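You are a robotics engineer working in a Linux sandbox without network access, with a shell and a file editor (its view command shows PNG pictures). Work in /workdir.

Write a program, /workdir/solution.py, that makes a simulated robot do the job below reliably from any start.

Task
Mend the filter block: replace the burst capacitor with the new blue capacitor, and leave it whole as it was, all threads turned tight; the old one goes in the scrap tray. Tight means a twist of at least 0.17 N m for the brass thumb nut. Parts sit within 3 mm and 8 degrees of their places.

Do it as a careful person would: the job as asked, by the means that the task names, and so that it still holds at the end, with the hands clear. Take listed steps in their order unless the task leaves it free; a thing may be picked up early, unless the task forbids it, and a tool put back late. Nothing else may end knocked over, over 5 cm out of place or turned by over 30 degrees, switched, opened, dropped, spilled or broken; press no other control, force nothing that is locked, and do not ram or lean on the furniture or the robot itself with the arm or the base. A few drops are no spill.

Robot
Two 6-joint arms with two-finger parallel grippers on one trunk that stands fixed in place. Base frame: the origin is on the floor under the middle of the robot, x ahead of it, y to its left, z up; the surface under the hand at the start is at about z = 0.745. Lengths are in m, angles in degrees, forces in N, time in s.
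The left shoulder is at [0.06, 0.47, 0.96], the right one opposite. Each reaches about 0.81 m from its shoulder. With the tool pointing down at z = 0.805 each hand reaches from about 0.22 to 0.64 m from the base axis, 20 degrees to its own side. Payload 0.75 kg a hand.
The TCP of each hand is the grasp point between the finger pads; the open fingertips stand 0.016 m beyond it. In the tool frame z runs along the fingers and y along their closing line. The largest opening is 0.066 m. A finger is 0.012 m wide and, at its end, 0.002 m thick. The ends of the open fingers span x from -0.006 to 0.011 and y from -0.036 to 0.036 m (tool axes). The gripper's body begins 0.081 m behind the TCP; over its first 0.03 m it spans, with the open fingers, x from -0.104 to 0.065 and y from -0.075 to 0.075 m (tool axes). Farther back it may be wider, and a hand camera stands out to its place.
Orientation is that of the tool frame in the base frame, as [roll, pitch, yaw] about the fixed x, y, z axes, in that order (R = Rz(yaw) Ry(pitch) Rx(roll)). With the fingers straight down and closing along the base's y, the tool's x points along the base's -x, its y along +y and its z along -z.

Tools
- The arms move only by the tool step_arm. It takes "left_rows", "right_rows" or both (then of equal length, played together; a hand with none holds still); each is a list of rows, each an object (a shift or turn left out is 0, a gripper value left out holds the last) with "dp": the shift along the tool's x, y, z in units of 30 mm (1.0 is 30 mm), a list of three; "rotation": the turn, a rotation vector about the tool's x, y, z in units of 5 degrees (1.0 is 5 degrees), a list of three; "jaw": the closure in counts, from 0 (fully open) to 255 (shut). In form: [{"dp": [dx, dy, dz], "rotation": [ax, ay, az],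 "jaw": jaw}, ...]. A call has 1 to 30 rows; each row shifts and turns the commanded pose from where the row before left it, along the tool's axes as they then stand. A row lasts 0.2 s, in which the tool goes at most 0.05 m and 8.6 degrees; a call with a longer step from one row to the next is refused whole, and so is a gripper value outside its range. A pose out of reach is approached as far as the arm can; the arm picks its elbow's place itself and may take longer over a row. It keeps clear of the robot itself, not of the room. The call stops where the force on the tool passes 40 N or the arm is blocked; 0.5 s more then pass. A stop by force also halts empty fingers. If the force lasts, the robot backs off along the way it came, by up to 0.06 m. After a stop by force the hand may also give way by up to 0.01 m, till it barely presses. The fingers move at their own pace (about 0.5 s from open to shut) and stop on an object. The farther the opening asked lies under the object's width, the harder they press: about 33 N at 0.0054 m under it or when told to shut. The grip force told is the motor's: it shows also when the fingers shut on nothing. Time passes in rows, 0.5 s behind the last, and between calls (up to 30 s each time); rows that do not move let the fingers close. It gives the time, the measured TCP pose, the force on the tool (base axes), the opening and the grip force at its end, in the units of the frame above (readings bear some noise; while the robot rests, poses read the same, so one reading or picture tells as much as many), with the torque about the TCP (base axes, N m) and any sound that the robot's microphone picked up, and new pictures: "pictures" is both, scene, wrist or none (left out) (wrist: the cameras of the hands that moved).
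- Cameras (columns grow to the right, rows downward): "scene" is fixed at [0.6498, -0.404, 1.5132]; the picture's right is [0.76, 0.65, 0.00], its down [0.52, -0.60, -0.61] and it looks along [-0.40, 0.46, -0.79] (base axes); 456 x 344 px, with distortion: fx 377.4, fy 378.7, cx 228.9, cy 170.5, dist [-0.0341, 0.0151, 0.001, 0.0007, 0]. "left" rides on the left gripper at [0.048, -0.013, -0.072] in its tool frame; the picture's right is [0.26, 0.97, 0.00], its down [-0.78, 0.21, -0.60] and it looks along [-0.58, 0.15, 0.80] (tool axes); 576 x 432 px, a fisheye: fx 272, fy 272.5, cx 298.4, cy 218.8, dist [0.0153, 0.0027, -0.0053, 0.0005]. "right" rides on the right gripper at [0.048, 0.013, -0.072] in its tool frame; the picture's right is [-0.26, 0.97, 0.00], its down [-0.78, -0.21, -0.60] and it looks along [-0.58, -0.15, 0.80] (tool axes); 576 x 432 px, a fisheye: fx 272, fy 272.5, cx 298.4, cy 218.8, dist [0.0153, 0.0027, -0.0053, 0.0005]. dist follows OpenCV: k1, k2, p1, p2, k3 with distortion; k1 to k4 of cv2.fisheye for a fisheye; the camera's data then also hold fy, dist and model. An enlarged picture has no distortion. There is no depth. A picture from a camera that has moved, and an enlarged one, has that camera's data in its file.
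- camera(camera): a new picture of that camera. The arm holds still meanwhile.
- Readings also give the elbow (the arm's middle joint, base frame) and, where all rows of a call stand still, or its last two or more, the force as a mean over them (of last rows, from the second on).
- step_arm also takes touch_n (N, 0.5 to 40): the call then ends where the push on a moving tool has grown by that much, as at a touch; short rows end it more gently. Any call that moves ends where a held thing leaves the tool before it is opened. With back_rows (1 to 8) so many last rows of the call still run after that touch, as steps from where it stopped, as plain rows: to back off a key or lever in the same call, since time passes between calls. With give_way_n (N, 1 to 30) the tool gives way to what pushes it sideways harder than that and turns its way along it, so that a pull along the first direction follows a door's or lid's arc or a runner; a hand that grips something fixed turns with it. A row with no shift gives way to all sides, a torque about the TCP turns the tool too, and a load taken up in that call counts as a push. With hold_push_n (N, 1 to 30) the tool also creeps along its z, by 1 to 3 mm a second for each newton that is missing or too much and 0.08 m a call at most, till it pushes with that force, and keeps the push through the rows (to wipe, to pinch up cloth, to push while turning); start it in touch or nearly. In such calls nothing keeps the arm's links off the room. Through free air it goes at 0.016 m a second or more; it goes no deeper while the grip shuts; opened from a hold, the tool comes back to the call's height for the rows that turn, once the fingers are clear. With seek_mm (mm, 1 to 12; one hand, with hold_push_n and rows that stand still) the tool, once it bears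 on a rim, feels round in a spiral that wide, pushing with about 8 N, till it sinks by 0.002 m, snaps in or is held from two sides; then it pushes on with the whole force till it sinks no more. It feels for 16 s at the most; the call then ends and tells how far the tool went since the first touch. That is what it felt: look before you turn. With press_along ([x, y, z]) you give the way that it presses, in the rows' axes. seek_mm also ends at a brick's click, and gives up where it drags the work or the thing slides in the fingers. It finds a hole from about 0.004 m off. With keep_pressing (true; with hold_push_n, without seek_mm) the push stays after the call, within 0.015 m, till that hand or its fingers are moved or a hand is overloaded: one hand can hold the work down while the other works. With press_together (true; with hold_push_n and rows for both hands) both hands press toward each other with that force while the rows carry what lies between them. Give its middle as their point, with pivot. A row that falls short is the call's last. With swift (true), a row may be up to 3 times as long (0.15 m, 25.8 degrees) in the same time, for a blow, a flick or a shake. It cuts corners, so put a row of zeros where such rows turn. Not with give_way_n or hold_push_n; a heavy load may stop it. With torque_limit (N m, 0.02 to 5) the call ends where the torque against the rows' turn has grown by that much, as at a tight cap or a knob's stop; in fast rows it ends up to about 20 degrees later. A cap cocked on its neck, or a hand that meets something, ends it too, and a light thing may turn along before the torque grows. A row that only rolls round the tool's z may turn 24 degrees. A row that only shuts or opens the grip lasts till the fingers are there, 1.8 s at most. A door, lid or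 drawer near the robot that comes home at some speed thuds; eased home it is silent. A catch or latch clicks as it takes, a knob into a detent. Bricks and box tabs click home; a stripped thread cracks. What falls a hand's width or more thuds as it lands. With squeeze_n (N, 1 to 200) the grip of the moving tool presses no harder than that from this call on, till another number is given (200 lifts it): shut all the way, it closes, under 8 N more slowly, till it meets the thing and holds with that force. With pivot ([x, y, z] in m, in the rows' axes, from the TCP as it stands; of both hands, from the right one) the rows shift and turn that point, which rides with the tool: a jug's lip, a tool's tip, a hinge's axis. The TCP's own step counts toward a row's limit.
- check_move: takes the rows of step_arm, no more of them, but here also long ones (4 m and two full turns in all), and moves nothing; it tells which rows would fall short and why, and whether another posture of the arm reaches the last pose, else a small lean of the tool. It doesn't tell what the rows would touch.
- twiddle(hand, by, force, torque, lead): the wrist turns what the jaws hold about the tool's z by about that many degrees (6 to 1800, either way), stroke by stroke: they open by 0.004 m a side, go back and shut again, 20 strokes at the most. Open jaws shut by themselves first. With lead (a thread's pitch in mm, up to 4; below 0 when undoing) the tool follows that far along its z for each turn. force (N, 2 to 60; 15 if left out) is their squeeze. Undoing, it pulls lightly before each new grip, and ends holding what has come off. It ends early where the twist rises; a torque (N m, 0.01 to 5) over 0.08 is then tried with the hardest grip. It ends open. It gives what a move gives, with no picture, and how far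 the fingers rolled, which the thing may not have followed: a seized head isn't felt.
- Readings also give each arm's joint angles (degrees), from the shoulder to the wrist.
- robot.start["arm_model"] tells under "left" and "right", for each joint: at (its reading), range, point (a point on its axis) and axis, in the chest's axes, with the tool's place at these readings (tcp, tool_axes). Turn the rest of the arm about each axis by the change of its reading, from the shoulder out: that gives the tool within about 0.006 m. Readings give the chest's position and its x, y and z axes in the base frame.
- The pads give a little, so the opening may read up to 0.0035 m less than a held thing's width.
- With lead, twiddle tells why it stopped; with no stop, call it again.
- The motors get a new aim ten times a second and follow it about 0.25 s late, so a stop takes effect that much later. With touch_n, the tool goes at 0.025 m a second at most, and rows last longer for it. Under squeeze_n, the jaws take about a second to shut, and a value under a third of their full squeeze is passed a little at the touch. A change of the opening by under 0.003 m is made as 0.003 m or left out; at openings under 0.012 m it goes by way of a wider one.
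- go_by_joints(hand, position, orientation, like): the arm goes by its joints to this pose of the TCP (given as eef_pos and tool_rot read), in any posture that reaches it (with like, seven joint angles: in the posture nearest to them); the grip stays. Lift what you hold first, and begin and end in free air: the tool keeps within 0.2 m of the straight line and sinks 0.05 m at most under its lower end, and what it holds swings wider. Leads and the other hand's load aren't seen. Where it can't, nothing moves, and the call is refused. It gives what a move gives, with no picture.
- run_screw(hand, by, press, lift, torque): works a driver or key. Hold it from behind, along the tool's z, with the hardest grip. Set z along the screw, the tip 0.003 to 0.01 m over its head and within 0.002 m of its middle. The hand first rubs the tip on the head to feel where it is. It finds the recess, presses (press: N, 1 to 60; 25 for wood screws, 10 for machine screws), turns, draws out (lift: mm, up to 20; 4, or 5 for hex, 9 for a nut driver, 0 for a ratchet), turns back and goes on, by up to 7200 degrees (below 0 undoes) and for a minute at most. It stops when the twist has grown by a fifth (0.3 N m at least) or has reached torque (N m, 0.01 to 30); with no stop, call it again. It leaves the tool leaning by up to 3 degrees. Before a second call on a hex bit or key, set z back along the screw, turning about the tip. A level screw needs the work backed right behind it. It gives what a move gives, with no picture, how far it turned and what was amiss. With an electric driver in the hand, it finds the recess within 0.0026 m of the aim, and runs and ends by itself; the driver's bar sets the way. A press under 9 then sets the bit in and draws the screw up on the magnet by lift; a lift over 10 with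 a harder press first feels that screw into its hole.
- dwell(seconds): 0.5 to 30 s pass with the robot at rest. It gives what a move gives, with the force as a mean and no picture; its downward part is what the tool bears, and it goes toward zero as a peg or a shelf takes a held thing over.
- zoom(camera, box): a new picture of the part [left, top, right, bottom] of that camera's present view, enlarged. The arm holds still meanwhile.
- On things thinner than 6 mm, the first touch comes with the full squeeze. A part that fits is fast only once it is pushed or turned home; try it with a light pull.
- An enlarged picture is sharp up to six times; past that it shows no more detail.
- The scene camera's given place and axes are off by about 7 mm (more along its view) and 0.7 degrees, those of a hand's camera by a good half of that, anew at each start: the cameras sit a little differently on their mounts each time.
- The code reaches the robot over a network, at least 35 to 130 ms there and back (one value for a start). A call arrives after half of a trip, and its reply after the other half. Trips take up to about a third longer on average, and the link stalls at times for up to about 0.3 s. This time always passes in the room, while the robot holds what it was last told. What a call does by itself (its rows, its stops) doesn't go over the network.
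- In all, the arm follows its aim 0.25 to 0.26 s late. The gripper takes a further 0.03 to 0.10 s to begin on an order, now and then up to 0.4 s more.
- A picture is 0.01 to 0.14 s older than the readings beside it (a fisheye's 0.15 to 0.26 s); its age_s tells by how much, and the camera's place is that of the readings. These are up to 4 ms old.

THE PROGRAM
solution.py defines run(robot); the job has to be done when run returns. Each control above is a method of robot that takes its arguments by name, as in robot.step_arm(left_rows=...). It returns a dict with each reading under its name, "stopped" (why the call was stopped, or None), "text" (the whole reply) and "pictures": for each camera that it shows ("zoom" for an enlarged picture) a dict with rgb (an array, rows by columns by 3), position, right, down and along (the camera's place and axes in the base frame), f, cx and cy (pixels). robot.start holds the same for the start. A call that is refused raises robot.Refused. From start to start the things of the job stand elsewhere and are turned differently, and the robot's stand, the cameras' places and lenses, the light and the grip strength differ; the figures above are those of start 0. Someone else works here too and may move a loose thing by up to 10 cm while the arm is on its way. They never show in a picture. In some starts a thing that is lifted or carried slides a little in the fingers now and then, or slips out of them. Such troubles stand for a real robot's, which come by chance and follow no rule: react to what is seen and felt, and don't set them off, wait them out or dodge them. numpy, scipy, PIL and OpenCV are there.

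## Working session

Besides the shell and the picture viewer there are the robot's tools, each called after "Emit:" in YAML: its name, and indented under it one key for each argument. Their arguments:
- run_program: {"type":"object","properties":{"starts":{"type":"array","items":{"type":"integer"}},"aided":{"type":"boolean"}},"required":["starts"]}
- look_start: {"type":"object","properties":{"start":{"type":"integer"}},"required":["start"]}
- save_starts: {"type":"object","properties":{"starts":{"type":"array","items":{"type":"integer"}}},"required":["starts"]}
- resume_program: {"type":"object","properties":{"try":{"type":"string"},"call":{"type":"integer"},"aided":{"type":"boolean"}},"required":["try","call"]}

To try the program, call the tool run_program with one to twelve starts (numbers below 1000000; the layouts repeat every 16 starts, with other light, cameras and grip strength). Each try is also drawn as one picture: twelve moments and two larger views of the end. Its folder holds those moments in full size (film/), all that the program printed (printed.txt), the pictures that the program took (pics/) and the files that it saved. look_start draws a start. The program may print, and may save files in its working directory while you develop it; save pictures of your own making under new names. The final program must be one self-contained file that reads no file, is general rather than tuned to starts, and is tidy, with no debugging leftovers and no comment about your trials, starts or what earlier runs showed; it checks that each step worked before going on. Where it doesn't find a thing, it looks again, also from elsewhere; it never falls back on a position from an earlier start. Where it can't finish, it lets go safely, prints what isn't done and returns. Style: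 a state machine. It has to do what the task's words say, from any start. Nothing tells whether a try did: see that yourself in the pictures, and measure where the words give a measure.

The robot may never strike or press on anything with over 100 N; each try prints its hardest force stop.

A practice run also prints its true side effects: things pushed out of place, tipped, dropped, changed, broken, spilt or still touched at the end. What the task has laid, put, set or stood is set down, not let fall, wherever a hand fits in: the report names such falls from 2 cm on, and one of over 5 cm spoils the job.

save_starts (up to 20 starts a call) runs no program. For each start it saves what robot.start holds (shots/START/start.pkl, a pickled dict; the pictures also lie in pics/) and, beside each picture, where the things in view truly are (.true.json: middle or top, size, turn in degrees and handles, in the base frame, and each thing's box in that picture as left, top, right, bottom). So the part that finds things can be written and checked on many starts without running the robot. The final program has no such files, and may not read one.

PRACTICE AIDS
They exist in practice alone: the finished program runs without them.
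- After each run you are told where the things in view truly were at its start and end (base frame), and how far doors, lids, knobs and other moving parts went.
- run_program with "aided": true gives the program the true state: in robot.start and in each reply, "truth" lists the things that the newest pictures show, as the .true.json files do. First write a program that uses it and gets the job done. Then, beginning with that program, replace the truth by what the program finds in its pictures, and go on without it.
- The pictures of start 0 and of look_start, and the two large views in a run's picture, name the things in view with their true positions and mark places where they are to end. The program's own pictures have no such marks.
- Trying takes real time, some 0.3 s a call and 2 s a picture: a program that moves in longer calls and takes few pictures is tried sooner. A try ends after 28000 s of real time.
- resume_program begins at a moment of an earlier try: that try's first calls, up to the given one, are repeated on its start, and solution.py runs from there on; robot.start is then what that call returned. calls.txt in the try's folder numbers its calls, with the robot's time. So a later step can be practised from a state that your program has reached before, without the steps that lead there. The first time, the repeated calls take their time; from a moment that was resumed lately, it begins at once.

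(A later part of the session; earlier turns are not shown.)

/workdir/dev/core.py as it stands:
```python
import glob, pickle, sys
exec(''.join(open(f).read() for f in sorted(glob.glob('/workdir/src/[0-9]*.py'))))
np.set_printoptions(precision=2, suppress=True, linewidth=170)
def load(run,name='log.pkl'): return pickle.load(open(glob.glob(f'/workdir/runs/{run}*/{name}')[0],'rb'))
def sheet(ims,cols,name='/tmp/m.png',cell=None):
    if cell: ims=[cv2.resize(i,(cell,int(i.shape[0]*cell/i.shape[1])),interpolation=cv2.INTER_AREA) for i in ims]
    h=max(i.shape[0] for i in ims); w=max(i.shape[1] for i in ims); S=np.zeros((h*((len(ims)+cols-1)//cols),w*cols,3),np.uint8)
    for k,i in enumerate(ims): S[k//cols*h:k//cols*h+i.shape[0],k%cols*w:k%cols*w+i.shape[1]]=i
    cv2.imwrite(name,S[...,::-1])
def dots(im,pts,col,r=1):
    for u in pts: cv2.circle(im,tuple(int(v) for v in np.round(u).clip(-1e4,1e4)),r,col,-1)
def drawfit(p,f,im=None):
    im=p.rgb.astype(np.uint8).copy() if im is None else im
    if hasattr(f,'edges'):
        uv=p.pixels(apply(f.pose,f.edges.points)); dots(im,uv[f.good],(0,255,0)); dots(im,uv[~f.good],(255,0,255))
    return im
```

```bash
cd /workdir; cat src/50_bench.py
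```

```text
# ---------------------------------------------------------------- finding and handling parts

SAFE_Z = 52.0                   # the TCP travels at this height, or higher with the cover
AREA = (-200, 220, -380, 380)   # where loose parts are looked for
VIEWS = [downward((x, y, 130)) for x in (-30, 70) for y in (0, -115, 115, -230, 230)]


class Bench:
    """What is known of the things on the board, and the ways of handling them."""

    def __init__(self, robot):
        self.link = Link(robot)
        self.arms = [Arm(self.link, 'left'), Arm(self.link, 'right')]
        self.nuts = [Nut('left nut', shift(y=STUD_Y)), Nut('right nut', shift(y=-STUD_Y))]
        self.cover = Cover('cover', SAME)
        self.fitted = [Capacitor('capacitor', 'blue', shift(0, y, SLOT_Z)) for y in SLOTS]
        self.new = Capacitor('new capacitor', 'blue')
        self.tray = Tray('scrap tray')
        self.parts = [*self.nuts, self.cover, *self.fitted, self.new, self.tray]

    def solids(self, but=None):
        return [solid.moved(part.place) for part in self.parts if part is not but and part.pose is not None
                for solid in part.solids]

    def load(self, arm):
        return next((part for part in self.parts if part.arm is arm), None)

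    # seeing

    def look(self, arm, needed=False):
        """Take a picture and, if the block is in it, put the arm's readings right by it."""
        picture, solids = arm.picture(), self.solids() + STUDS
        slacks = [(4, 4, 3, 1.5, 1.5, 1.5)] * arm.oriented + [(15, 15, 10, 4, 4, 4)] * (needed or not arm.oriented)
        for slack in slacks:
            fit = search(picture, lambda eye: block_edges(eye, self.cover.seated, solids), SAME, slack,
                         2.5 * slack[0], pivot=picture.tool[:3, 3])
            picture.spread = fit.spread[:3].max() if fit.share > 0.55 else math.inf
            if picture.spread < 4:
                arm.correct(picture, fit.pose)
                return picture
        if needed:
            raise Trouble(f'the {arm.name} camera cannot make out the block')
        return picture

    def support(self, part, at):
        """The height of what a part would lie on at this pose."""
        return max(solid.top_at(at[:3, 3]) for solid in (*GROUND, *FIXTURES, *self.solids(part)))

    def recognise(self, part, picture):
        """Note where a part that lies about is, if it is in the picture."""
        slack = (6, 6, min(1 + picture.spread, 4), 1, 1, 10)
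        best = None if part.pose is None else search(picture, part.edges, part.pose, slack, 6)
        for surface in (BOARD_Z, PLATE_Z, TABLE_Z, 0.0):
            if best is not None and best.share > 0.7:
                break
            height = surface + part.rest + part.patch_z
            for score, guess in likely_poses(picture, part.patches, AREA, height, part.yaws):
                taken = any(type(other) is type(part) and other is not part and other.pose is not None
                            and distance(other.place, guess) < 20 for other in self.parts)
                if score > 0.12 and not taken and abs(self.support(part, guess) - surface) < 7:
                    for twist in part.twists:
                        fit = Fit(picture, part.edges, guess @ shift(z=-part.patch_z) @ spin(twist), slack)
                        best = fit if best is None or fit.share > best.share + 0.05 else best
        if best is None or best.share < 0.5:
            return False
        part.lay(best.pose)
        return True

    def find(self, part):
        """Look for a part from one place after another, the likeliest first."""
        near = SAME if part.pose is None else part.pose
        for view in sorted(VIEWS, key=lambda view: distance(view @ shift(-10), near)):
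            arm = min(self.arms, key=lambda arm: arm.span(view))
            if self.load(arm) is None and arm.span(view) < EASY_SPAN + 80:
                self.travel(arm, arm.eased(view), OPEN)
                if self.recognise(part, self.look(arm)):
                    return
        raise Trouble(f'the {part.name} is nowhere to be seen')

    def regard(self, part):
        """See how a part sits in the fingers."""
        arm, held = part.arm, part.held
        self.check_grip(part)
        edges = part.edges(apply(inv(held), arm.mount[:3, 3]))
        picture = arm.picture(apply(part.place, edges.points[norm(edges.points, axis=1) < 45] * 1.2))
        fit = search(picture, lambda eye: part.edges(apply(inv(held), eye)).moved(held), picture.tool,
                     (4, 0.7, 3, 1, 5, 1), 6, 0.55, pivot=part.pinch[1], reaches=(30, 18, 10, 5, 4))
        if fit.share > 0.35:
            part.held = inv(picture.tool) @ fit.pose @ held
        return fit.share > 0.35

    # choosing

    def strain(self, arm, tool, part, gap, solids):
        """How awkward a tool pose is; infinite if it cannot be had."""
        span, roll = max(arm.span(tool), arm.span(shift(z=part.lift) @ tool)), abs(arm.roll_joint(tool))
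        if span > MAX_SPAN or roll > MAX_ROLL:
            return math.inf
        points = apply(tool, hand_points(gap))
        room = min(solid.clearance(points).min() for solid in solids)
        return lean(tool) / 4 + max(0.0, span - 580) / 4 + roll / 100 + max(0.0, 4 - room) ** 2

    def best_goal(self, arm, part, held, goals):
        """The least strain with which a part, held so, gets to one of the goals, and that goal."""
        solids, best = [*GROUND, *FIXTURES, *self.solids(part)], (math.inf, None)
        for goal in sorted(goals, key=lambda goal: lean(goal @ inv(held))):
            tool = goal @ inv(held)
            if lean(tool) / 4 >= best[0]:
                break
            best = min(best, (self.strain(arm, tool, part, part.opening, solids), goal), key=lambda pair: pair[0])
        return best

    def plan(self, part, goals):
        """The arm and the tool pose with which to take a part to one of the goals, with its pose in
        the tool; None if no arm can."""
        solids, grips = [*GROUND, *FIXTURES, *self.solids(part)], part.grips()
        options = [(self.strain(arm, at @ grip, part, part.opening, solids), arm, at, k)
                   for arm in self.arms for at in part.alike(part.pose) for k, grip in enumerate(grips)]
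        least, best, onward = 60.0, None, {}
        for strain, arm, at, k in sorted(options, key=lambda option: option[0]):
            if strain >= least:
                break
            if (arm, k) not in onward:
                onward[arm, k] = self.best_goal(arm, part, inv(grips[k]), goals)[0]
            if strain + onward[arm, k] < least:
                least, best = strain + onward[arm, k], (arm, at @ grips[k], inv(grips[k]))
        return best

    def free_spots(self, part, arms, kept=()):
        """Goals at the best free place on the board that these arms can reach."""
        solids, body = [*FIXTURES, *self.solids(part), *kept], part.solids[0]
        foot = np.vstack([*level_grid(-1, 1, -1, 1, 0, 0.25)]) * body.high + body.low[2] * UP + 4 * UP
        places = np.vstack([*level_grid(*BOARD, BOARD_Z + part.rest, 5)])
        costs = norm(places[:, :2] - part.place[:2, 3], axis=1) / 40
        for arm in arms:
            spans = norm(places + (0, 0, 215) - arm.points[1] - arm.error[:3], axis=1)
            costs = costs + np.maximum(spans - 565, 0) / 3
        options = []
        for yaw in (0, 90, -90):
            points = places[:, None] + apply(spin(yaw), foot)
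            room = np.min([solid.clearance(points).min(1) for solid in solids], axis=0)
            margin = np.minimum(points[..., :2] - BOARD[::2], BOARD[1::2] - points[..., :2]).min((1, 2))
            total = costs + (np.maximum(35 - room, 0) / 9) ** 2 + (np.maximum(12 - margin, 0) / 7) ** 2 + abs(yaw) / 90
            total[(room < 8) | (margin < part.margin)] = math.inf
            options.append((total.min(), shift(*places[total.argmin()]) @ spin(yaw)))
        cost, spot = min(options, key=lambda option: option[0])
        return part.alike(spot) if cost < 45 else []

    # moving

    def travel(self, arm, target, jaw=None):
        """Take a hand to a pose, over everything on the board and with the other hand out of the way."""
        for other in self.arms:
            if other is not arm and distance(other.pose, other.home) > 40:
                self.cross(other, other.home)
        self.cross(arm, target, jaw)

    def cross(self, arm, target, jaw=None):
        load = self.load(arm)
        height, step = SAFE_Z + 12 * (load is self.cover), 30.0 if load is None else 18.0
        way = difference(target, arm.pose)
        if norm(way[:2]) > 12 or norm(way[3:]) > 15:
            for end in (arm.pose, target):
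                if end[2, 3] < height - 5:
                    arm.go(arm.eased(shift(z=height - end[2, 3]) @ end), step)
        arm.go(target, step, jaw=jaw, rest=2)
        if load is not None:
            self.check_grip(load)

    def check_grip(self, part):
        if part.arm.gap < part.width - 6:
            part.lay(levelled(shift(z=BOARD_Z + part.rest - part.place[2, 3]) @ part.place))
            raise Trouble(f'the {part.name} is not in the fingers')

    def pick(self, part, goals):
        """Take hold of a part and lift it, so that it can go to one of the goals; False if no arm can."""
        for _ in range(5):
            plan = self.plan(part, goals)
            if plan is None:
                return False
            arm, tool, held = plan
            tool = self.close_in(arm, part, inv(part.pose) @ tool)
            if tool is not None:
                break
        else:
            raise Trouble(f'the {part.name} does not stay in sight')
        self.enclose(arm, part, tool, 20)
        off = (inv(arm.pose) @ tool)[:3, 3]
        self.take(arm, part, 200)
        part.arm, part.held = arm, shift(off[0], 0, off[2]) @ held
        self.lift(part)
        return True

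    def close_in(self, arm, part, grip):
        """Bring the open fingers just over a part.  Gives the tool pose for the grip, or None if the
        part is not quite where it was thought."""
        expected = part.pose
        for height in (48, 24):
            self.travel(arm, arm.eased(part.pose @ grip @ shift(z=-height), MAX_SPAN), part.opening)
            picture = self.look(arm, part.seated)
            if not part.seated and not self.recognise(part, picture):
                self.find(part)
                return None
            miss = difference(part.pose, expected)
            if norm(miss[:3]) > 9 or norm(miss[3:]) > 10:
                return None
        return part.pose @ grip

    def enclose(self, arm, part, tool, height):
        """Bring the open fingers round a part, from this height along their own direction."""
        arm.settle(tool @ shift(z=-height), 1.0, 4.0, 3)
        for _ in range(3):
            left = (inv(arm.pose) @ tool)[2, 3]
            if left < 1.5 or arm.move(tool, 3, touch_n=8, rest=1):
                break
        if (inv(arm.pose) @ tool)[2, 3] > 4:
            raise Trouble(f'the fingers met something beside the {part.name}')
        arm.settle(tool, 1.3, 2.5, 2)

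    def take(self, arm, part, force):
        if not part.width - 3 < arm.grip(0, force) < part.width + 4:
            raise Trouble(f'the fingers did not close on the {part.name}')

    def lift(self, part):
        arm, start = part.arm, part.arm.pose[2, 3]
        for _ in range(3):
            left = start + part.lift - arm.pose[2, 3]
            if left < 3 or arm.rise(left + 4, 2.5):
                break
        if arm.pose[2, 3] < start + part.lift / 2:
            arm.go(arm.pose)
            part.arm = None
            raise Trouble(f'the {part.name} does not come away')
        part.seated = False
        self.check_grip(part)

    def hold(self, part, goals):
        """Get a part into a hand that can take it to one of the goals; gives the best of them."""
        for _ in range(3):
            if part.arm is not None or self.pick(part, goals):
                goal = self.best_goal(part.arm, part, part.held, goals)[1]
                if goal is not None:
                    return goal
            spots = self.free_spots(part, self.arms)
            if part.arm is None and not self.pick(part, spots):
                break
            self.set_down(part, self.best_goal(part.arm, part, part.held, spots)[1])
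        raise Trouble(f'neither hand can take the {part.name} where it has to go')

    def release(self, part, at):
        arm = part.arm
        arm.grip(part.opening)
        part.lay(at)
        arm.go(arm.eased(arm.pose @ shift(z=-24), MAX_SPAN), 6)

    def set_down(self, part, goal):
        if goal is None:
            raise Trouble(f'there is no place for the {part.name}')
        arm = part.arm
        self.travel(arm, arm.eased(shift(z=26) @ goal @ inv(part.held), MAX_SPAN))
        self.look(arm)
        self.regard(part)
        tool = arm.eased(goal @ inv(part.held), MAX_SPAN)
        arm.settle(arm.eased(shift(z=14) @ tool, MAX_SPAN), 3.0, 6.0, 2)
        for force in (4, 7):
            stopped = arm.sink(arm.pose[2, 3] - tool[2, 3] + 20, touch_n=force)
            self.check_grip(part)
            if stopped and arm.pose[2, 3] - tool[2, 3] < 7:
                return self.release(part, levelled(part.place))
        raise Trouble(f'the {part.name} did not come to rest where it should')

    def line_up(self, part, goal, height, within):
        """Bring a held part to this height over its goal."""
        arm, above = part.arm, shift(z=height) @ goal
        self.travel(arm, arm.eased(shift(z=8) @ above @ inv(part.held), MAX_SPAN))
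        for _ in range(3):
            self.look(arm)
            if not self.regard(part):
                raise Trouble(f'the {part.name} cannot be made out in the fingers')
            miss = difference(above, part.place)
            if norm(miss[:2]) < 1.3 * within and abs(miss[2]) < 3 and norm(miss[3:]) < 2:
                return
            arm.settle(above @ inv(part.held), within)
```

```bash
cd /workdir; cat src/60_job.py; cat dev/devtail.py; cat dev/mk.sh
```

```text
# ---------------------------------------------------------------- the job

STROKE = 2 * MAX_ROLL
TIGHT = 0.27                    # N m


class Job(Bench):
    """The states of the job.  Each gives the next one, and may be entered again after trouble."""

    def __init__(self, robot):
        super().__init__(robot)
        self.old = self.slot = self.moving = None

    def find_the_block(self):
        for picture in self.first_pictures():
            block = find_block(picture)
            if block is not None:
                self.link.origin = self.link.origin @ shift(*block[:2, 3]) @ spin(heading(block))
                self.arms = [Arm(self.link, arm.name) for arm in self.arms]
                return self.get_ready
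        raise Trouble('the filter block is nowhere to be seen')

    def first_pictures(self):
        yield Picture(self.link.start['pictures']['scene'], self.link.origin)
        self.go_home()
        yield Picture(self.link.call('camera', camera='scene')['pictures']['scene'], self.link.origin)
        for arm, x in itertools.product(self.arms, (330, 430)):
            self.travel(arm, arm.eased(downward((x, arm.side * 90, 190))))
            yield arm.picture()

    def get_ready(self):
        for arm, part in zip(self.arms, (self.new, self.tray)):
            for x, y, z in ((-30, 170, 110), (-10, 130, 90), (-60, 210, 130)):
                self.travel(arm, arm.eased(downward((x, arm.side * y, z))), OPEN)
                if not arm.calibrated:
                    arm.calibrate()
                picture = self.look(arm)
                if arm.calibrated and arm.oriented:
                    break
            else:
                raise Trouble(f'the {arm.name} camera cannot be set right')
            self.recognise(part, picture)
        for part in (self.tray, self.new):
            if part.pose is None:
                self.find(part)
        return self.undo_nut

    # opening the block

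    def nut_grip(self, arm, nut, yaw):
        return arm.eased(nut.home @ shift(z=nut.height) @ spin(yaw) @ nut.grips()[0], MAX_SPAN)

    def reach_round(self, nut, sense):
        """Set the open fingers round a nut on its stud, wound back for a stroke; gives the arm."""
        arm = min(self.arms, key=lambda arm: arm.span(nut.home @ nut.grips()[0]))
        for height in (30, 16):
            self.travel(arm, arm.eased(shift(z=height) @ self.nut_grip(arm, nut, 0), MAX_SPAN), nut.opening)
            self.look(arm, True)
        arm.roll(arm.roll_left(-sense))
        self.enclose(arm, nut, self.nut_grip(arm, nut, heading(arm.pose) - 180), 14)
        return arm

    def regrip(self, arm, nut, sense, force):
        """Take a fresh hold of a nut, with the wrist wound back for a stroke in this sense."""
        if arm.gap < nut.opening - 5:
            arm.grip(nut.opening)
            arm.settle(self.nut_grip(arm, nut, heading(arm.pose) - 180), 2.0, 2.5, 2)
            if arm.roll(arm.roll_left(-sense), torque_limit=0.3):
                raise Trouble(f'the fingers met something beside the {nut.name}')
            arm.settle(self.nut_grip(arm, nut, heading(arm.pose) - 180), 1.3, 2.5, 2)
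        self.take(arm, nut, force)

    def undo_nut(self):
        nut = self.moving = next(nut for nut in self.nuts if nut.seated)
        arm = self.reach_round(nut, -1)
        for _ in range(12):
            self.regrip(arm, nut, -1, 30)
            before = nut.height
            nut.turns += STROKE / 360
            if arm.roll(-STROKE, nut.height - before):
                raise Trouble(f'the {nut.name} does not turn')
            if nut.turns * PITCH > THREAD + 0.5:
                start = arm.pose[2, 3]
                arm.rise(nut.lift, 2, touch_n=6)
                if arm.pose[2, 3] > start + 8:
                    nut.arm, nut.held, nut.seated = arm, inv(nut.grips()[0]), False
                    return self.put_aside
                arm.go(arm.pose)
        raise Trouble(f'the {nut.name} does not come off')

    def put_aside(self):
        part = self.moving
        kept = [solid.moved(spot) for arm in self.arms if part is not self.cover
                for spot in self.free_spots(self.cover, [arm]) for solid in self.cover.solids]
        spots = [spot for arm in ([part.arm] if part.arm else self.arms) for spot in self.free_spots(part, [arm], kept)]
        self.set_down(part, self.hold(part, spots))
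        if any(nut.seated for nut in self.nuts):
            return self.undo_nut
        self.moving = self.cover
        return self.put_aside if self.cover.seated else self.inspect

    def inspect(self):
        """Tell the burst capacitor from the sound ones, and which way the red ends point."""
        for x, z in ((15, 55), (30, 70), (0, 80)):
            view = downward((x, 0, z))
            arm = min(self.arms, key=lambda arm: arm.span(view))
            self.travel(arm, arm.eased(view), OPEN)
            picture = self.look(arm)
            blues = [np.nanmedian(colours(picture, 'blue', level_grid(-12, 12, y - 6, y + 6, SLOT_Z + 10, 1)))
                     for y in SLOTS]
            reds = [[np.nanmedian(colours(picture, 'red', level_grid(x - 1, x + 1, y - 6, y + 6, SLOT_Z + 10, 1)))
                     for x in (-18, 18)] for y in SLOTS]
            order = np.argsort(blues)
            if picture.spread < 2 and blues[order[1]] - blues[order[0]] > 0.2:
                self.old = self.fitted[order[0]]
                self.old.name, self.old.colour = 'burst capacitor', 'dark'
                self.slot = self.old.home
                return self.scrap_old
        raise Trouble('no burst capacitor can be made out')

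    # the exchange

    def tray_goals(self):
        return [self.tray.pose @ shift(x, y, 11 + 19 * math.sin(math.radians(abs(tilt))))
                @ spin(yaw) @ spin(tilt, Y) @ spin(roll, X)
                for tilt, roll in ((0, 0), (-10, 0), (10, 0), (-20, 0), (20, 0), (-30, 0), (30, 0))
                for x, y in ((0, 0), (-13, -23), (-13, 23), (13, -23), (13, 23)) for yaw in range(0, 360, 30)]

    def scrap_old(self):
        self.set_down(self.old, self.hold(self.old, self.tray_goals()))
        return self.seat_new

    def seat_new(self):
        return None

    def go_home(self):
        for arm in self.arms:
            self.cross(arm, arm.home)

    def recover(self):
        """After trouble: note what has left the fingers, and get the hands up into free air."""
        self.link.call('dwell', seconds=1.0)
        for arm in self.arms:
            part = self.load(arm)
            try:
                if part is not None:
                    self.check_grip(part)
            except Trouble:
                part = None
            if part is None and 8 < arm.gap < 60:
                arm.grip(min(arm.gap + 10, OPEN))
            if arm.pose[2, 3] < SAFE_Z:
                arm.rise(SAFE_Z - arm.pose[2, 3], 5)

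    def run(self):
        state, troubles = self.find_the_block, 0
        while state is not None:
            try:
                state, troubles = state(), 0
            except Trouble as trouble:
                print(f'{state.__name__}: {trouble}')
                troubles += 1
                self.recover()
                if troubles > 3:
                    break
        self.go_home()


def run(robot):
    Job(robot).run()

# ================= dev only
import pickle as _pk, time as _tm, sys as _sys, types as _ty, traceback as _tb, builtins as _bi
np.set_printoptions(precision=2, suppress=True, linewidth=200)
LOG = []; FITS = []; PICS = []; BASE = 0; _OUT = open('trace.txt', 'w')
def note(*a): _bi.print(*a, file=_OUT, flush=True)
def print(*a): _bi.print(*a); note('>>', *a)
_call = Link.call
def _logged(self, name, **k):
    o = _call(self, name, **k); LOG.append((name, '', k, o))
    h = 'left' if 'left_rows' in k else 'right' if 'right_rows' in k else None
    if h and JOB:
        a = [a for a in JOB[0].arms if a.name == h][0]; P = a.pose
        opts = {n: v for n, v in k.items() if 'rows' not in n}
        snd = [l for l in o['text'].split('\n') if any(w in l.lower() for w in ('sound', 'heard', 'click', 'thud', 'crack', 'micro'))]
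        note(f"  #{BASE + len(LOG)} t={o['time']:.0f} {h[0]} {_sys._getframe(1).f_code.co_name}/{_who()} n={len(k[h + '_rows'])} {opts or ''} p={P[:3,3].round(1)} tilt={np.degrees(P[:2,2]).round(1)} j={a.joints[5]:.0f} sp={a.span(P):.0f} F={o[h+'_ft_force']} tw={a.twist:.2f} gap={a.gap:.1f} {str(o['stopped'] or '')[:150]} {snd or ''}")
    return o
def _who():
    f = _sys._getframe(2)
    while f and not isinstance(f.f_locals.get('self'), Bench): f = f.f_back
    return f.f_code.co_name if f else ''
Link.call = _logged
JOB = []
_init = Fit.__init__
def _fit(self, picture, *a, **k):
    _init(self, picture, *a, **k)
    self.n = len(LOG) - 1
    if hasattr(self, 'edges'): FITS.append((len(LOG) - 1, _who(), picture.project(apply(inv(picture.camera) @ self.pose, self.edges.points)).astype(np.float32), self.good, self.share, self.spread))
Fit.__init__ = _fit
def _best():
    c = [f for f in FITS if f[0] == len(LOG) - 1 and f[1] == _sys._getframe(1).f_code.co_name[1:]]
    return f'share {max(f[4] for f in c):.2f} of {len(c)}' if c else 'no fit'
def truth(word):
    for n, t, k, o in LOG[::-1]:
        if o.get('pictures'):
            return [(apply(inv(JOB[0].link.origin), 1000 * np.array(x['centre'])).round(0).tolist(), x.get('yaw'), x.get('tilt')) for x in o.get('truth', []) if word in x['name'] and 'centre' in x]
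def _word(p): return {'Nut': 'nut', 'Cover': 'cover', 'Tray': 'tray'}.get(type(p).__name__, 'burst' if 'burst' in p.name else 'blue cap')
_l0 = Bench.look
def _look(self, arm, *a):
    p = _l0(self, arm, *a); PICS.append((len(LOG) - 1, p.camera, p.tool, p.gap)); note(f'    look #{BASE + len(LOG)} {_best()} spread {p.spread:.2f} err {arm.error}'); return p
Bench.look = _look
_r0 = Bench.recognise
def _recognise(self, part, picture):
    ok = _r0(self, part, picture); note(f'    recognise {part.name} {ok} {_best()}', '' if part.pose is None else f'{part.pose[:3,3]} yaw {heading(part.pose):.0f} lean {lean(part.pose):.1f}', truth(_word(part))); return ok
Bench.recognise = _recognise
_g0 = Bench.regard
def _regard(self, part):
    b = part.held; ok = _g0(self, part); PICS.append((len(LOG) - 1, part.arm.pose @ part.arm.mount, part.arm.pose, part.arm.gap))
    note(f'    regard #{BASE + len(LOG)} {part.name} {ok} {_best()} held {part.held[:3,3]} change {difference(part.held, b)} place {part.place[:3,3]}', truth(_word(part))); return ok
Bench.regard = _regard
def _mod():
    m = _ty.ModuleType(__name__); m.__dict__.update(globals()); _sys.modules[__name__] = m
def snap(name):
    _mod(); job = JOB[0]; link = job.link
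    r, link.robot = link.robot, None
    try: _pk.dump(job, open(f'snap_{BASE + len(LOG)}.pkl', 'wb'))
    finally: link.robot = r
    note(f'== {name} at call {BASE + len(LOG)}')
def restore(robot, run, base):
    global BASE
    import glob
    BASE = base; _mod()
    job = _pk.load(open(glob.glob(f'/workdir/runs/{run}*/snap_{base}.pkl')[0], 'rb'))
    job.link.robot = robot; JOB[:] = [job]
    return job
def dump():
    _pk.dump(LOG, open('log.pkl', 'wb')); _pk.dump(FITS, open('fits.pkl', 'wb')); _pk.dump(PICS, open('pics.pkl', 'wb'))
def _wrap_state(name):
    f = getattr(Job, name)
    def g(self): snap(name); return f(self)
    g.__name__ = name; setattr(Job, name, g)
for _n in ('get_ready undo_nut put_aside inspect scrap_old seat_new seat_cover seat_nut tighten_nut check_all').split():
    if hasattr(Job, _n): _wrap_state(_n)
def run(robot):
    t = _tm.time()
    try:
        JOB[:] = [Job(robot)]; JOB[0].run()
    except Exception:
        note(_tb.format_exc()); raise
    finally:
        dump(); note('real', _tm.time() - t, 'cpu', _tm.process_time())
def tr(word):
    o = JOB[0].link.call('camera', camera='scene')
    return [(x['name'], (apply(inv(JOB[0].link.origin), 1000 * np.array(x['centre']))).round(1).tolist(), x.get('yaw'), x.get('tilt')) for x in o['truth'] if any(w in x['name'] for w in word.split(',')) and 'centre' in x]
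def resume(robot, run, base, f):
    J = restore(robot, run, base)
    try: f(J)
    except Exception: note(_tb.format_exc())
    finally: dump()
#!/bin/bash
cat /workdir/src/[0-9]*.py /workdir/dev/devtail.py - > /workdir/solution.py
```

```bash
cd /workdir; cat src/20_pictures.py
```

```text
# ---------------------------------------------------------------- pictures and edge fitting

class Picture:
    """A picture with its lens and the camera pose that came with it."""

    def __init__(self, data, origin):
        self.rgb = np.asarray(data['rgb'], np.float32)
        self.focal = np.array([data['f'], data.get('fy', data['f'])])
        self.centre = np.array([data['cx'], data['cy']])
        self.fisheye = data.get('model') == 'fisheye'
        self.dist = data.get('dist')
        self.camera = inv(origin) @ from_axes([data['right'], data['down'], data['along']],
                                              1000 * np.array(data['position']))
        self.tool = self.read_tool = self.gap = self.spread = None
        self.maps = {}

    def project(self, points):
        """Pixels of points that are given in the camera's frame."""
        p = np.asarray(points, float)
        if self.fisheye:
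            r = np.maximum(np.hypot(p[..., 0], p[..., 1]), 1e-9)
            t = np.arctan2(r, p[..., 2])
            flat = p[..., :2] * (t * np.polyval([*self.dist[::-1], 1], t * t) / r)[..., None]
        else:
            flat = p[..., :2] / np.maximum(p[..., 2:], 1e-3)
            if self.dist is not None:
                r2 = (flat ** 2).sum(-1, keepdims=True).clip(0, 2)
                flat = flat * (1 + self.dist[0] * r2 + self.dist[1] * r2 ** 2)
        return flat * self.focal + self.centre

    def pixels(self, points):
        return self.project(apply(inv(self.camera), points))

    def map(self, name):
        """A colour measure over the whole picture."""
        if name not in self.maps:
            self.maps[name] = MEASURES[name](*self.rgb.transpose(2, 0, 1))
        return self.maps[name]

    def sample(self, name, pixels):
        return map_coordinates(self.map(name), [pixels[..., 1], pixels[..., 0]], order=1, cval=np.nan)

    def under_fingers(self, pixels):
        hidden = np.zeros(pixels.shape[:-1], bool)
        if self.tool is None:
            return hidden
        to_camera = inv(self.camera) @ self.tool
        if 'fingers' not in self.maps:
            mask = np.zeros(self.rgb.shape[:2], np.uint8)
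            for side in (-1, 1):
                solid = (FINGER_SOLID + [0, self.gap / 2, 0]) * [1, side, 1]
                for near, far in zip(solid, solid[1:]):
                    corners = self.project(apply(to_camera, np.vstack([near, far])))
                    cv2.fillConvexPoly(mask, cv2.convexHull(corners.clip(-9999, 9999).astype(np.int32)), 1)
            self.maps['fingers'] = cv2.dilate(mask, np.ones((7, 7), np.uint8)).astype(np.float32)
        return self.sample('fingers', pixels) > 0


MEASURES = {
    'warm': lambda r, g, b: (r - b) / (r + b + 30),
    'blue': lambda r, g, b: (b - r) / (r + b + 30),
    'yellow': lambda r, g, b: (np.minimum(r, g) - b) / (np.minimum(r, g) + b + 30),
    'red': lambda r, g, b: (r - np.maximum(g, b)) / (r + np.maximum(g, b) + 30),
    'dark': lambda r, g, b: -0.3 * np.log(r + g + b + 60),
}


class Edges:
    """Points along edges of a part.  Seen from the camera, the colour measure of each point is
    higher on the left of its direction than on the right."""

    def __init__(self, points, directions, measures):
        self.points, self.directions = np.asarray(points, float), np.asarray(directions, float)
        self.measures = np.broadcast_to(measures, len(self.points))

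    def __add__(self, other):
        return Edges(np.vstack([self.points, other.points]), np.vstack([self.directions, other.directions]),
                     np.concatenate([self.measures, other.measures]))

    def __getitem__(self, keep):
        return Edges(self.points[keep], self.directions[keep], self.measures[keep])

    def __neg__(self):
        return Edges(self.points, -self.directions, self.measures)

    def moved(self, m):
        return Edges(apply(m, self.points), self.directions @ m[:3, :3].T, self.measures)

    def unhidden(self, eye, solids):
        hidden = np.zeros(len(self.points), bool)
        for solid in solids:
            hidden |= solid.hides(self.points, eye)
        return self[~hidden]

    def outline(self, eye, depth=None):
        """What is seen of an upright body that has this anticlockwise rim: the far side of the rim
        and, if its depth is given, the near side of its foot."""
        near = ((eye - self.points) * np.cross(self.directions, UP)).sum(1) > 0
        return self[~near] if depth is None else self[~near] + self[near].moved(shift(z=-depth))


def segment(a, b, measure, step=2.0, margin=1.5):
    a, b = np.array(a, float), np.array(b, float)
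    length = norm(b - a)
    along = np.linspace(margin, length - margin, max(2, int(length / step)))
    direction = (b - a) / length
    return Edges(a + along[:, None] * direction, np.tile(direction, (len(along), 1)), measure)


def rectangle(x0, x1, y0, y1, z, measure, step=2.0, margin=2.0):
    corners = [(x0, y0, z), (x1, y0, z), (x1, y1, z), (x0, y1, z)]
    sides = [segment(corners[i], corners[(i + 1) % 4], measure, step, margin) for i in range(4)]
    return sides[0] + sides[1] + sides[2] + sides[3]


def circle(centre, radius, measure, count=48, first=0.0, sweep=2 * math.pi):
    a = first + (np.arange(count) + 0.5) * sweep / count
    radial = np.c_[np.cos(a), np.sin(a), 0 * a]
    return Edges(np.array(centre) + radius * radial, np.cross(UP, radial), measure)


def edge_pixels(picture, to_camera, edges):
    """Where the edges fall in the picture, and their unit normals toward the higher measure."""
    at = picture.project(apply(to_camera, edges.points))
    along = picture.project(apply(to_camera, edges.points + 0.1 * edges.directions)) - at
    along /= norm(along, axis=1)[:, None] + 1e-12
    return at, along[:, ::-1] * [1, -1]


def sample_edges(picture, edges, pixels):
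    values = np.empty(pixels.shape[:-1], np.float32)
    for name in set(edges.measures):
        values[edges.measures == name] = picture.sample(name, pixels[edges.measures == name])
    return values


def in_view(picture, to_camera, edges, past_fingers=True):
    local = apply(to_camera, edges.points)
    at = picture.project(local)
    size = np.array(picture.rgb.shape[1::-1])
    seen = (local[:, 2] > 0.42 * norm(local, axis=1)) & (at > 7).all(1) & (at < size - 8).all(1)
    if past_fingers:
        seen &= ~picture.under_fingers(at)
    return edges[seen]


def find_steps(picture, to_camera, edges, reach):
    """For each edge point the best step in its colour measure within reach (pixels) across it."""
    at, normal = edge_pixels(picture, to_camera, edges)
    offsets = np.arange(-reach - 3, reach + 3.01, 0.5)
    across = at[:, None] + offsets[None, :, None] * normal[:, None]
    along = (normal[:, ::-1] * [-1, 1])[:, None]
    profile = sum(sample_edges(picture, edges, across + k * along) for k in (-1.5, 0, 1.5)) / 3
    slope = np.nan_to_num(2 * gaussian_filter1d(profile, 1.8, axis=1, order=1))
    peak = np.zeros_like(slope)
    peak[:, 3:-3] = (slope[:, 3:-3] >= slope[:, 2:-4]) & (slope[:, 3:-3] > slope[:, 4:-2])
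    score = peak * slope * np.exp(-0.5 * (offsets / reach) ** 2)
    i, rows = score.argmax(1).clip(1, len(offsets) - 2), np.arange(len(at))
    a, b, c = slope[rows, i - 1], slope[rows, i], slope[rows, i + 1]
    offset = offsets[i] + 0.25 * ((a - c) / np.minimum(a - 2 * b + c, -1e-9)).clip(-1, 1)
    return at + offset[:, None] * normal, normal, score.max(1) > 0.008


class Fit:
    """The pose of a part that best explains a picture.

    model(eye) gives the edges that can be seen from eye, both in the part's frame.  slack tells how
    far the guess may be off along the part's axes and about them, through pivot.  share is the worst
    part of the edges that was found, over all directions of shift; spread is the uncertainty left."""

    def __init__(self, picture, model, guess, slack, pivot=(0, 0, 0), reaches=(16, 10, 6, 3, 3), past_fingers=True):
        start = inv(picture.camera) @ guess
        slack = np.maximum(np.array(slack, float), 1e-3)

        def placed(v):
            turn = rot(v[3:])
            return start @ pose(turn, v[:3] + pivot - turn @ pivot)

        six = np.zeros(6)
        self.pose, self.share, self.spread = guess, 0.0, slack
        for reach in reaches:
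            to_camera = placed(six)
            edges = in_view(picture, to_camera, model(inv(to_camera)[:3, 3]), past_fingers)
            if len(edges.points) < 20:
                return
            targets, normal, found = find_steps(picture, to_camera, edges, reach)

            def misses(v):
                return ((picture.project(apply(placed(v), edges.points)) - targets) * normal).sum(1)

            for scale in (reach / 2, reach / 3, reach / 5, reach / 5):
                miss = misses(six)
                slope = np.array([misses(six + d) - miss for d in 1e-3 * np.eye(6)]).T / 1e-3
                weight = found / (1 + (miss / scale) ** 2) ** 2 / (2 * scale) ** 2
                normal_matrix = slope.T @ (slope * weight[:, None]) + np.diag(slack ** -2)
                six = six - np.linalg.solve(normal_matrix, slope.T @ (weight * miss) + six / slack ** 2)
        self.edges, self.good = edges, found & (abs(misses(six)) < 1.2)
        self.pose = picture.camera @ placed(six)
        self.spread = np.sqrt(np.diag(inv(normal_matrix)))
        pull = slope[:, :2] / (norm(slope[:, :2], axis=1)[:, None] + 1e-9)
        shares = np.linalg.solve(pull.T @ pull + np.eye(2), pull[self.good].T @ pull[self.good])
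        self.share = float(np.linalg.eigvals(shares).real.min())


def contrast(picture, edges, poses, width):
    """For each pose of a part, how well its edges part high from low colour measures."""
    scores = []
    for m in poses:
        at, normal = edge_pixels(picture, inv(picture.camera) @ m, edges)
        sides = sample_edges(picture, edges, at[:, None] + normal[:, None] * np.array([[width], [-width]]))
        scores.append(np.nan_to_num(sides[:, 0] - sides[:, 1]).clip(-0.15, 0.15).mean())
    return np.array(scores)


def search(picture, model, guess, slack, span, enough=0.7, **options):
    """Like Fit, for a guess that may be off by up to span along the part's x and y."""
    best = Fit(picture, model, guess, slack, **options)
    if best.share >= enough:
        return best
    to_camera = inv(picture.camera) @ guess
    edges = in_view(picture, to_camera, model(inv(to_camera)[:3, 3]), options.get('past_fingers', True))
    if len(edges.points) < 20:
        return best
    step = span / 6
    grid = np.mgrid[-6:7, -6:7].reshape(2, -1).T * step
    depth = np.median(norm(apply(to_camera, edges.points), axis=1))
    scores = contrast(picture, edges, [guess @ shift(*g) for g in grid], max(3.0, step * picture.focal[0] / depth))
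    for _ in range(4):
        top = grid[scores.argmax()]
        scores[norm(grid - top, axis=1) < 1.5 * step] = -1
        fit = Fit(picture, model, guess @ shift(*top), slack, **options)
        if fit.share > best.share + 0.05:
            best = fit
        if best.share >= enough:
            break
    return best


def colours(picture, measure, points):
    """A colour measure at points of the room; nan where they are not in view."""
    local = apply(inv(picture.camera), points)
    at = picture.project(local)
    values = picture.sample(measure, at)
    values[(local[..., 2] < 0.42 * norm(local, axis=-1)) | picture.under_fingers(at)] = np.nan
    return values


def level_grid(x0, x1, y0, y1, z, cell):
    x, y = np.mgrid[x0:x1 + cell / 2:cell, y0:y1 + cell / 2:cell]
    return np.dstack([x, y, np.full(x.shape, z, float)])


def likely_poses(picture, patches, area, height, yaws, count=5):
    """Level poses in an area at which the patches (measure, x0, x1, y0, y1) of a part stand out
    from what lies around them, with their scores, best first."""
    cell = 2.0
    grid = level_grid(*area, height, cell)
    half = cell * math.ceil(max(math.hypot(max(-x0, x1), max(-y0, y1)) + 14 for _, x0, x1, y0, y1 in patches) / cell)
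    near = level_grid(-half, half, -half, half, 0, cell)
    scores = np.zeros((len(yaws), *grid.shape[:2]), np.float32)
    for measure, x0, x1, y0, y1 in patches:
        plan = colours(picture, measure, grid)
        if np.isnan(plan).all():
            return []
        plan = np.nan_to_num(plan - np.nanmedian(plan))
        for k, yaw in enumerate(yaws):
            out = Solid((x0, y0, -99), (x1, y1, 99), frame=spin(yaw)).clearance(near)
            inside, around = out <= 0, (out > 4) & (out < 12)
            kernel = inside / inside.sum() - 1.5 * around / around.sum()
            scores[k] += cv2.filter2D(plan, -1, kernel.astype(np.float32), borderType=cv2.BORDER_CONSTANT)
    found = []
    for _ in range(count):
        k, i, j = np.unravel_index(scores.argmax(), scores.shape)
        found.append((scores[k, i, j], shift(*grid[i, j]) @ spin(yaws[k])))
        scores[:, max(i - 9, 0):i + 10, max(j - 9, 0):j + 10] = -9
    return found
```

```bash
cd /workdir; ls runs | tail -30; sed -n '/^def resume/,$p' solution.py; cat dev/last.sh dev/show.py dev/ed.py
```

```text
003_start0
004_start0
005_start0
006_start0
007_start0
007_start2
008_start0
008_start2
011_start0
012_start0
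013_start0
013_start15
014_start0
015_start0
016_start1
016_start13
016_start4
016_start9
017_start13
017_start6
018_start13
018_start6
019_start13
019_start6
020_start13
020_start6
021_start13
022_start13
023_start13
024_start13
def resume(robot, run, base, f):
    J = restore(robot, run, base)
    try: f(J)
    except Exception: note(_tb.format_exc())
    finally: dump()
def nutinfo():
    o = JOB[0].link.call('camera', camera='left')
    return [{k: v for k, v in x.items() if k not in ('box', 'size')} for x in o['truth'] if 'nut' in x['name']][:1]
def exp(J):
    n = J.nuts[0]; a = n.arm
    a.sink(28, 1.5, touch_n=4)
    o = J.link.call('step_arm', left_rows=[{'dp': [0, 0, 0]}] * 2, hold_push_n=5, seek_mm=3)
    note(o['text'].split('chest axes')[1][50:900])
    note('seek', n.place[:3, 3], nutinfo())
    a.lead[:] = 0
    n.arm, n.pose, n.seated, n.turns = None, n.home, True, THREAD
    for k in range(9):
        J.regrip(a, n, 1, 15)
        before = n.height; n.turns -= STROKE / 360
        st = a.roll(STROKE, n.height - before, torque_limit=0.1)
        note('stroke', k, nutinfo())
        if st: break
    snap('down')
    for lim in (0.2, 0.3, 0.4, 0.5, 0.6):
        J.regrip(a, n, 1, 200)
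        a.roll(60, 0, 2, torque_limit=lim)
        o = J.link.call('dwell', seconds=0.6)
        note('tight', lim, a.twist, a.gap, nutinfo())
    a.grip(38)
def run(robot): resume(robot, '023', 215, exp)
#!/bin/bash
cd /workdir; d=$(ls -d runs/* | tail -1); echo $d; cut -c1-${1:-230} $d/trace.txt | sed 's/np.float64//g; s/  */ /g'
import sys
exec(open('/workdir/dev/core.py').read())
d=glob.glob(f'/workdir/runs/{sys.argv[1]}*')[0] if sys.argv[1]!='-' else sorted(glob.glob('/workdir/runs/*'))[-1]
base=int(sys.argv[2]); cols=int(sys.argv[3]); cell=int(sys.argv[4])
LOG=pickle.load(open(d+'/log.pkl','rb')); F=pickle.load(open(d+'/fits.pkl','rb')); ims=[]
for c in sys.argv[5:]:
    n=int(c.rstrip('n'))-base-1; im=list(LOG[n][3]['pictures'].values())[0]['rgb'].copy()
    if not c.endswith('n'):
        for who in {f[1] for f in F if f[0]==n}:
            f=max([f for f in F if f[0]==n and f[1]==who],key=lambda f:f[4])
            dots(im,f[2][f[3]],(0,255,0)); dots(im,f[2][~f[3]],(255,0,255))
    ims.append(im)
sheet(ims,cols,cell=cell)
def sub(p,a,b,n=1):
    p=P_(p); s=open(p).read(); assert s.count(a)>=1,(p,a); open(p,'w').write(s.replace(a,b) if n==0 else s.replace(a,b,n))
def cut(p,a,b,new):
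    p=P_(p); s=open(p).read(); i=s.index(a); j=s.index(b,i+1) if b else len(s); open(p,'w').write(s[:i]+new+s[j:])
def P_(p):
    import glob
    return glob.glob(f'/workdir/src/{p}*')[0] if '/' not in p else p
```

View /workdir/start0/pics/000_scene.png

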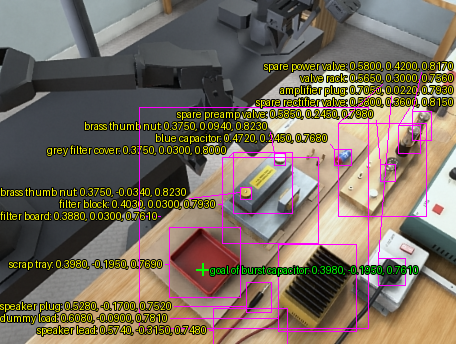

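```bash
cd /workdir; grep -n "==\|>>" runs/016_start1/trace.txt; sed -n '/== inspect/,$p' runs/016_start1/trace.txt | cut -c1-220 | sed 's/np.float64//g; s/  */ /g'; ls runs/016_start1; ls runs/016_start1/pics | tail -12
```

```text
1:== get_ready at call 0
12:== undo_nut at call 11
63:== put_aside at call 61
73:== undo_nut at call 70
121:== put_aside at call 117
131:== put_aside at call 126
155:== inspect at call 149
159:>> [np.float32(0.38386133), np.float32(-0.2687192), np.float32(0.3732028)] [[np.float32(-0.4191079), np.float32(0.5149368)], [np.float32(0.14924234), np.float32(0.31682914)], [np.float32(-0.4140416), np.float32(0.51727253)]]
160:== scrap_old at call 152
181:>> scrap_old: the burst capacitor did not come to rest where it should
183:== scrap_old at call 174
193:== seat_new at call 183
== inspect at call 149
 #150 t=257 l play/cross n=2 p=[-48.8 219.3 51.1] tilt=[-1.2 1.1] j=-75 sp=404 F=[0.0, 0.4, -1.9] tw=0.02 gap=65.9 
 #151 t=261 l play/cross n=16 p=[12.6 0. 53.9] tilt=[0.6 0.6] j=35 sp=556 F=[-3.7, 2.8, 0.3] tw=-0.01 gap=65.9 
 look #152 share 0.97 of 1 spread 0.77 err [ 9.04 3.5 0.46 0.33 -0.15 3.25]
>> [np.float32(0.38386133), np.float32(-0.2687192), np.float32(0.3732028)] [[np.float32(-0.4191079), np.float32(0.5149368)], [np.float32(0.14924234), np.float32(0.31682914)], [np.float32(-0.4140416), np.float32(0.5172725
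== scrap_old at call 152
 #153 t=263 l play/cross n=3 p=[ 2.4 -2.7 38.4] tilt=[0.2 0.2] j=36 sp=547 F=[5.7, -4.0, -0.2] tw=-0.05 gap=31.0 
 look #154 share 0.76 of 1 spread 1.18 err [ 8.4 5.41 0.54 -0.43 -0.38 3.19]
 #155 t=264 l play/cross n=3 p=[ 2.3 -2.2 12.1] tilt=[ 0.2 -0.5] j=36 sp=545 F=[0.5, -0.7, 1.8] tw=-0.02 gap=31.0 
 look #156 share 0.76 of 1 spread 1.15 err [ 9.07 6.96 0.78 -1.23 -0.15 3.09]
 #157 t=265 l play/pick n=2 p=[-0.1 -0.4 9.3] tilt=[-0.2 -0.1] j=37 sp=546 F=[-2.9, 2.8, 0.8] tw=-0.03 gap=31.0 
 #158 t=266 l play/pick n=2 p=[1.3 1.6 8.4] tilt=[-0.1 0.8] j=38 sp=547 F=[-4.0, 3.3, -0.4] tw=-0.01 gap=31.0 
 #159 t=267 l play/pick n=2 p=[ 2.5 -1.5 10.5] tilt=[0.2 0.4] j=38 sp=548 F=[-4.1, 2.5, 0.3] tw=0.04 gap=31.0 
 #160 t=269 l play/pick n=6 {'touch_n': 12} p=[ 5.3 -0.6 -9.4] tilt=[ 0.2 -0.2] j=37 sp=547 F=[0.7, 1.1, 2.3] tw=0.04 gap=31.4 
 #161 t=270 l play/pick n=2 p=[ 1.7 -0.4 -11.5] tilt=[-0.4 0.1] j=37 sp=546 F=[1.8, -0.1, 0.9] tw=-0.04 gap=31.0 
 #162 t=271 l play/pick n=2 p=[ 0. -0.2 -11.6] tilt=[-0.6 0.6] j=37 sp=546 F=[-1.3, 0.6, 1.3] tw=-0.03 gap=31.0 
 #163 t=272 l grip/pick n=1 {'squeeze_n': 200} p=[ 0.6 2.9 -11.9] tilt=[-0.8 1. ] j=37 sp=546 F=[1.2, 1.7, 6.7] tw=-0.00 gap=20.5 
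 #164 t=275 l play/lift n=13 p=[-1.4 3.3 4.8] tilt=[-1.5 1.6] j=37 sp=549 F=[-0.3, 1.0, -1.3] tw=0.00 gap=20.5 ['heard: pop']
 #165 t=277 l play/lift n=5 p=[-1.6 2.9 22.2] tilt=[-1.3 1.4] j=37 sp=550 F=[-0.2, 0.1, -1.7] tw=-0.02 gap=20.5 
 #166 t=278 l play/cross n=2 p=[-2. 2.9 55.5] tilt=[-1. 1.2] j=37 sp=554 F=[-0.7, 0.7, -2.5] tw=0.08 gap=20.5 
 #167 t=282 l play/cross n=14 p=[ -5.5 -207.4 60.5] tilt=[ 18.6 -25.9] j=-12 sp=585 F=[-3.8, 5.6, 0.0] tw=0.03 gap=20.5 
 #168 t=283 l play/cross n=4 p=[ -5.4 -207.2 31. ] tilt=[ 14.4 -25.6] j=-14 sp=592 F=[-3.6, 4.2, 0.4] tw=0.01 gap=20.5 
 look #169 no fit spread inf err [ 9.07 6.96 0.78 -1.23 -0.15 3.09]
 regard #170 burst capacitor True share 0.48 of 5 held [ 0.94 -0.01 8.18] change [ 0.88 -0.01 -1.18 -0.01 -3.46 0.33] place [ -3.79 -210.19 23.47] [([-13.0, -217.0, 23.0], -153.0, 31)]
 #171 t=285 l play/set_down n=4 p=[ -1.8 -206.2 10.8] tilt=[ 12.7 -22.5] j=-12 sp=604 F=[-3.2, 5.7, 0.3] tw=-0.02 gap=20.5 
 #172 t=286 l play/set_down n=14 {'touch_n': 4} p=[ -0.6 -208.3 12.4] tilt=[ 13.1 -22.9] j=-12 sp=605 F=[-2.9, 3.3, 0.2] tw=0.03 gap=20.5 stopped in row 3 (left hand): the force on the tool changed by as much as was 
>> scrap_old: the burst capacitor did not come to rest where it should
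 #174 t=290 l play/recover n=9 p=[ -0.6 -207.3 45.1] tilt=[ 15.2 -25.2] j=-13 sp=596 F=[6.2, -8.3, -1.0] tw=0.05 gap=20.5 
== scrap_old at call 174
 #175 t=291 l play/cross n=1 p=[ -1.5 -206.7 49.9] tilt=[ 16.7 -27. ] j=-14 sp=587 F=[4.1, -6.5, -0.6] tw=0.02 gap=20.5 
 #176 t=297 l play/cross n=29 p=[ -4.2 -203.5 51.8] tilt=[ 30.5 -15.3] j=-145 sp=584 F=[3.8, -5.0, -0.7] tw=0.03 gap=20.5 
 #177 t=299 l play/cross n=4 p=[ -6.2 -202.2 27.4] tilt=[ 27.4 -15.8] j=-148 sp=585 F=[-4.5, 7.0, -0.1] tw=0.07 gap=20.5 
 look #178 share 0.00 of 5 spread inf err [ 9.07 6.96 0.78 -1.23 -0.15 3.09]
 regard #179 burst capacitor False share 0.34 of 5 held [ 0.94 -0.01 8.18] change [0. 0. 0. 0. 0. 0.] place [ -1.64 -204.88 21.07] [([-12.0, -210.0, 19.0], 62.0, 32)]
 #180 t=300 l play/set_down n=4 p=[ -4.6 -206.1 9.7] tilt=[ 27.6 -16. ] j=-148 sp=587 F=[-2.4, 4.9, 0.4] tw=-0.04 gap=20.5 
 #181 t=302 l play/set_down n=14 {'touch_n': 4} p=[ -4.4 -206.1 1.4] tilt=[ 27.7 -15.8] j=-148 sp=587 F=[1.5, -2.6, -0.5] tw=-0.08 gap=20.5 stopped in row 4 (left hand): the force on the tool changed by as much as w
 #182 t=303 l grip/release n=1 p=[ -4.8 -205.4 1.2] tilt=[ 27.5 -15.6] j=-148 sp=587 F=[-0.7, 0.9, -1.0] tw=0.03 gap=31.7 
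 #183 t=304 l play/release n=4 p=[ -15.5 -199.5 22.1] tilt=[ 27.7 -15.7] j=-146 sp=577 F=[3.6, -5.5, -1.4] tw=0.01 gap=31.7 
== seat_new at call 183
 #184 t=305 l play/cross n=1 p=[ -17.5 -198.3 48. ] tilt=[ 27.5 -15.8] j=-147 sp=578 F=[-0.6, 0.9, -1.7] tw=0.01 gap=31.7 
 #185 t=312 l play/cross n=30 p=[-162.6 179.5 140.4] tilt=[ 0.5 15.8] j=13 sp=382 F=[2.4, -2.0, -0.6] tw=-0.07 gap=31.7 
 #186 t=314 l play/cross n=8 p=[-192.4 256.2 155.8] tilt=[ 2.3 -2.7] j=18 sp=312 F=[1.9, -2.2, 0.8] tw=0.07 gap=31.7 
 #187 t=315 r play/cross n=3 p=[-194.8 -523.6 147.2] tilt=[-0.4 0.2] j=20 sp=307 F=[-2.5, -1.4, 0.0] tw=0.06 gap=65.9 
real 511.31014919281006 cpu 17.984622548
calls.txt
film
film.png
fits.pkl
log.pkl
pics
pics.pkl
printed.txt
snap_0.pkl
snap_11.pkl
snap_117.pkl
snap_126.pkl
snap_149.pkl
snap_152.pkl
snap_174.pkl
snap_183.pkl
snap_61.pkl
snap_70.pkl
solution.py
trace.txt
187_left.json
187_left.png
189_left.json
189_left.png
204_left.json
204_left.png
205_zoom.json
205_zoom.png
214_left.json
214_left.png
215_zoom.json
215_zoom.png
```

```bash
cd /workdir; python3 dev/show.py 016_start1 0 2 576 152n 154n 156n 170n
```

```text
Traceback (most recent call last):
  File "/workdir/dev/show.py", line 7, in <module>
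    n=int(c.rstrip('n'))-base-1; im=list(LOG[n][3]['pictures'].values())[0]['rgb'].copy()
                                    ~~~~~~~~~~~~~~~~~~~~~~~~~~~~~~~~~~~~^^^
IndexError: list index out of range
```

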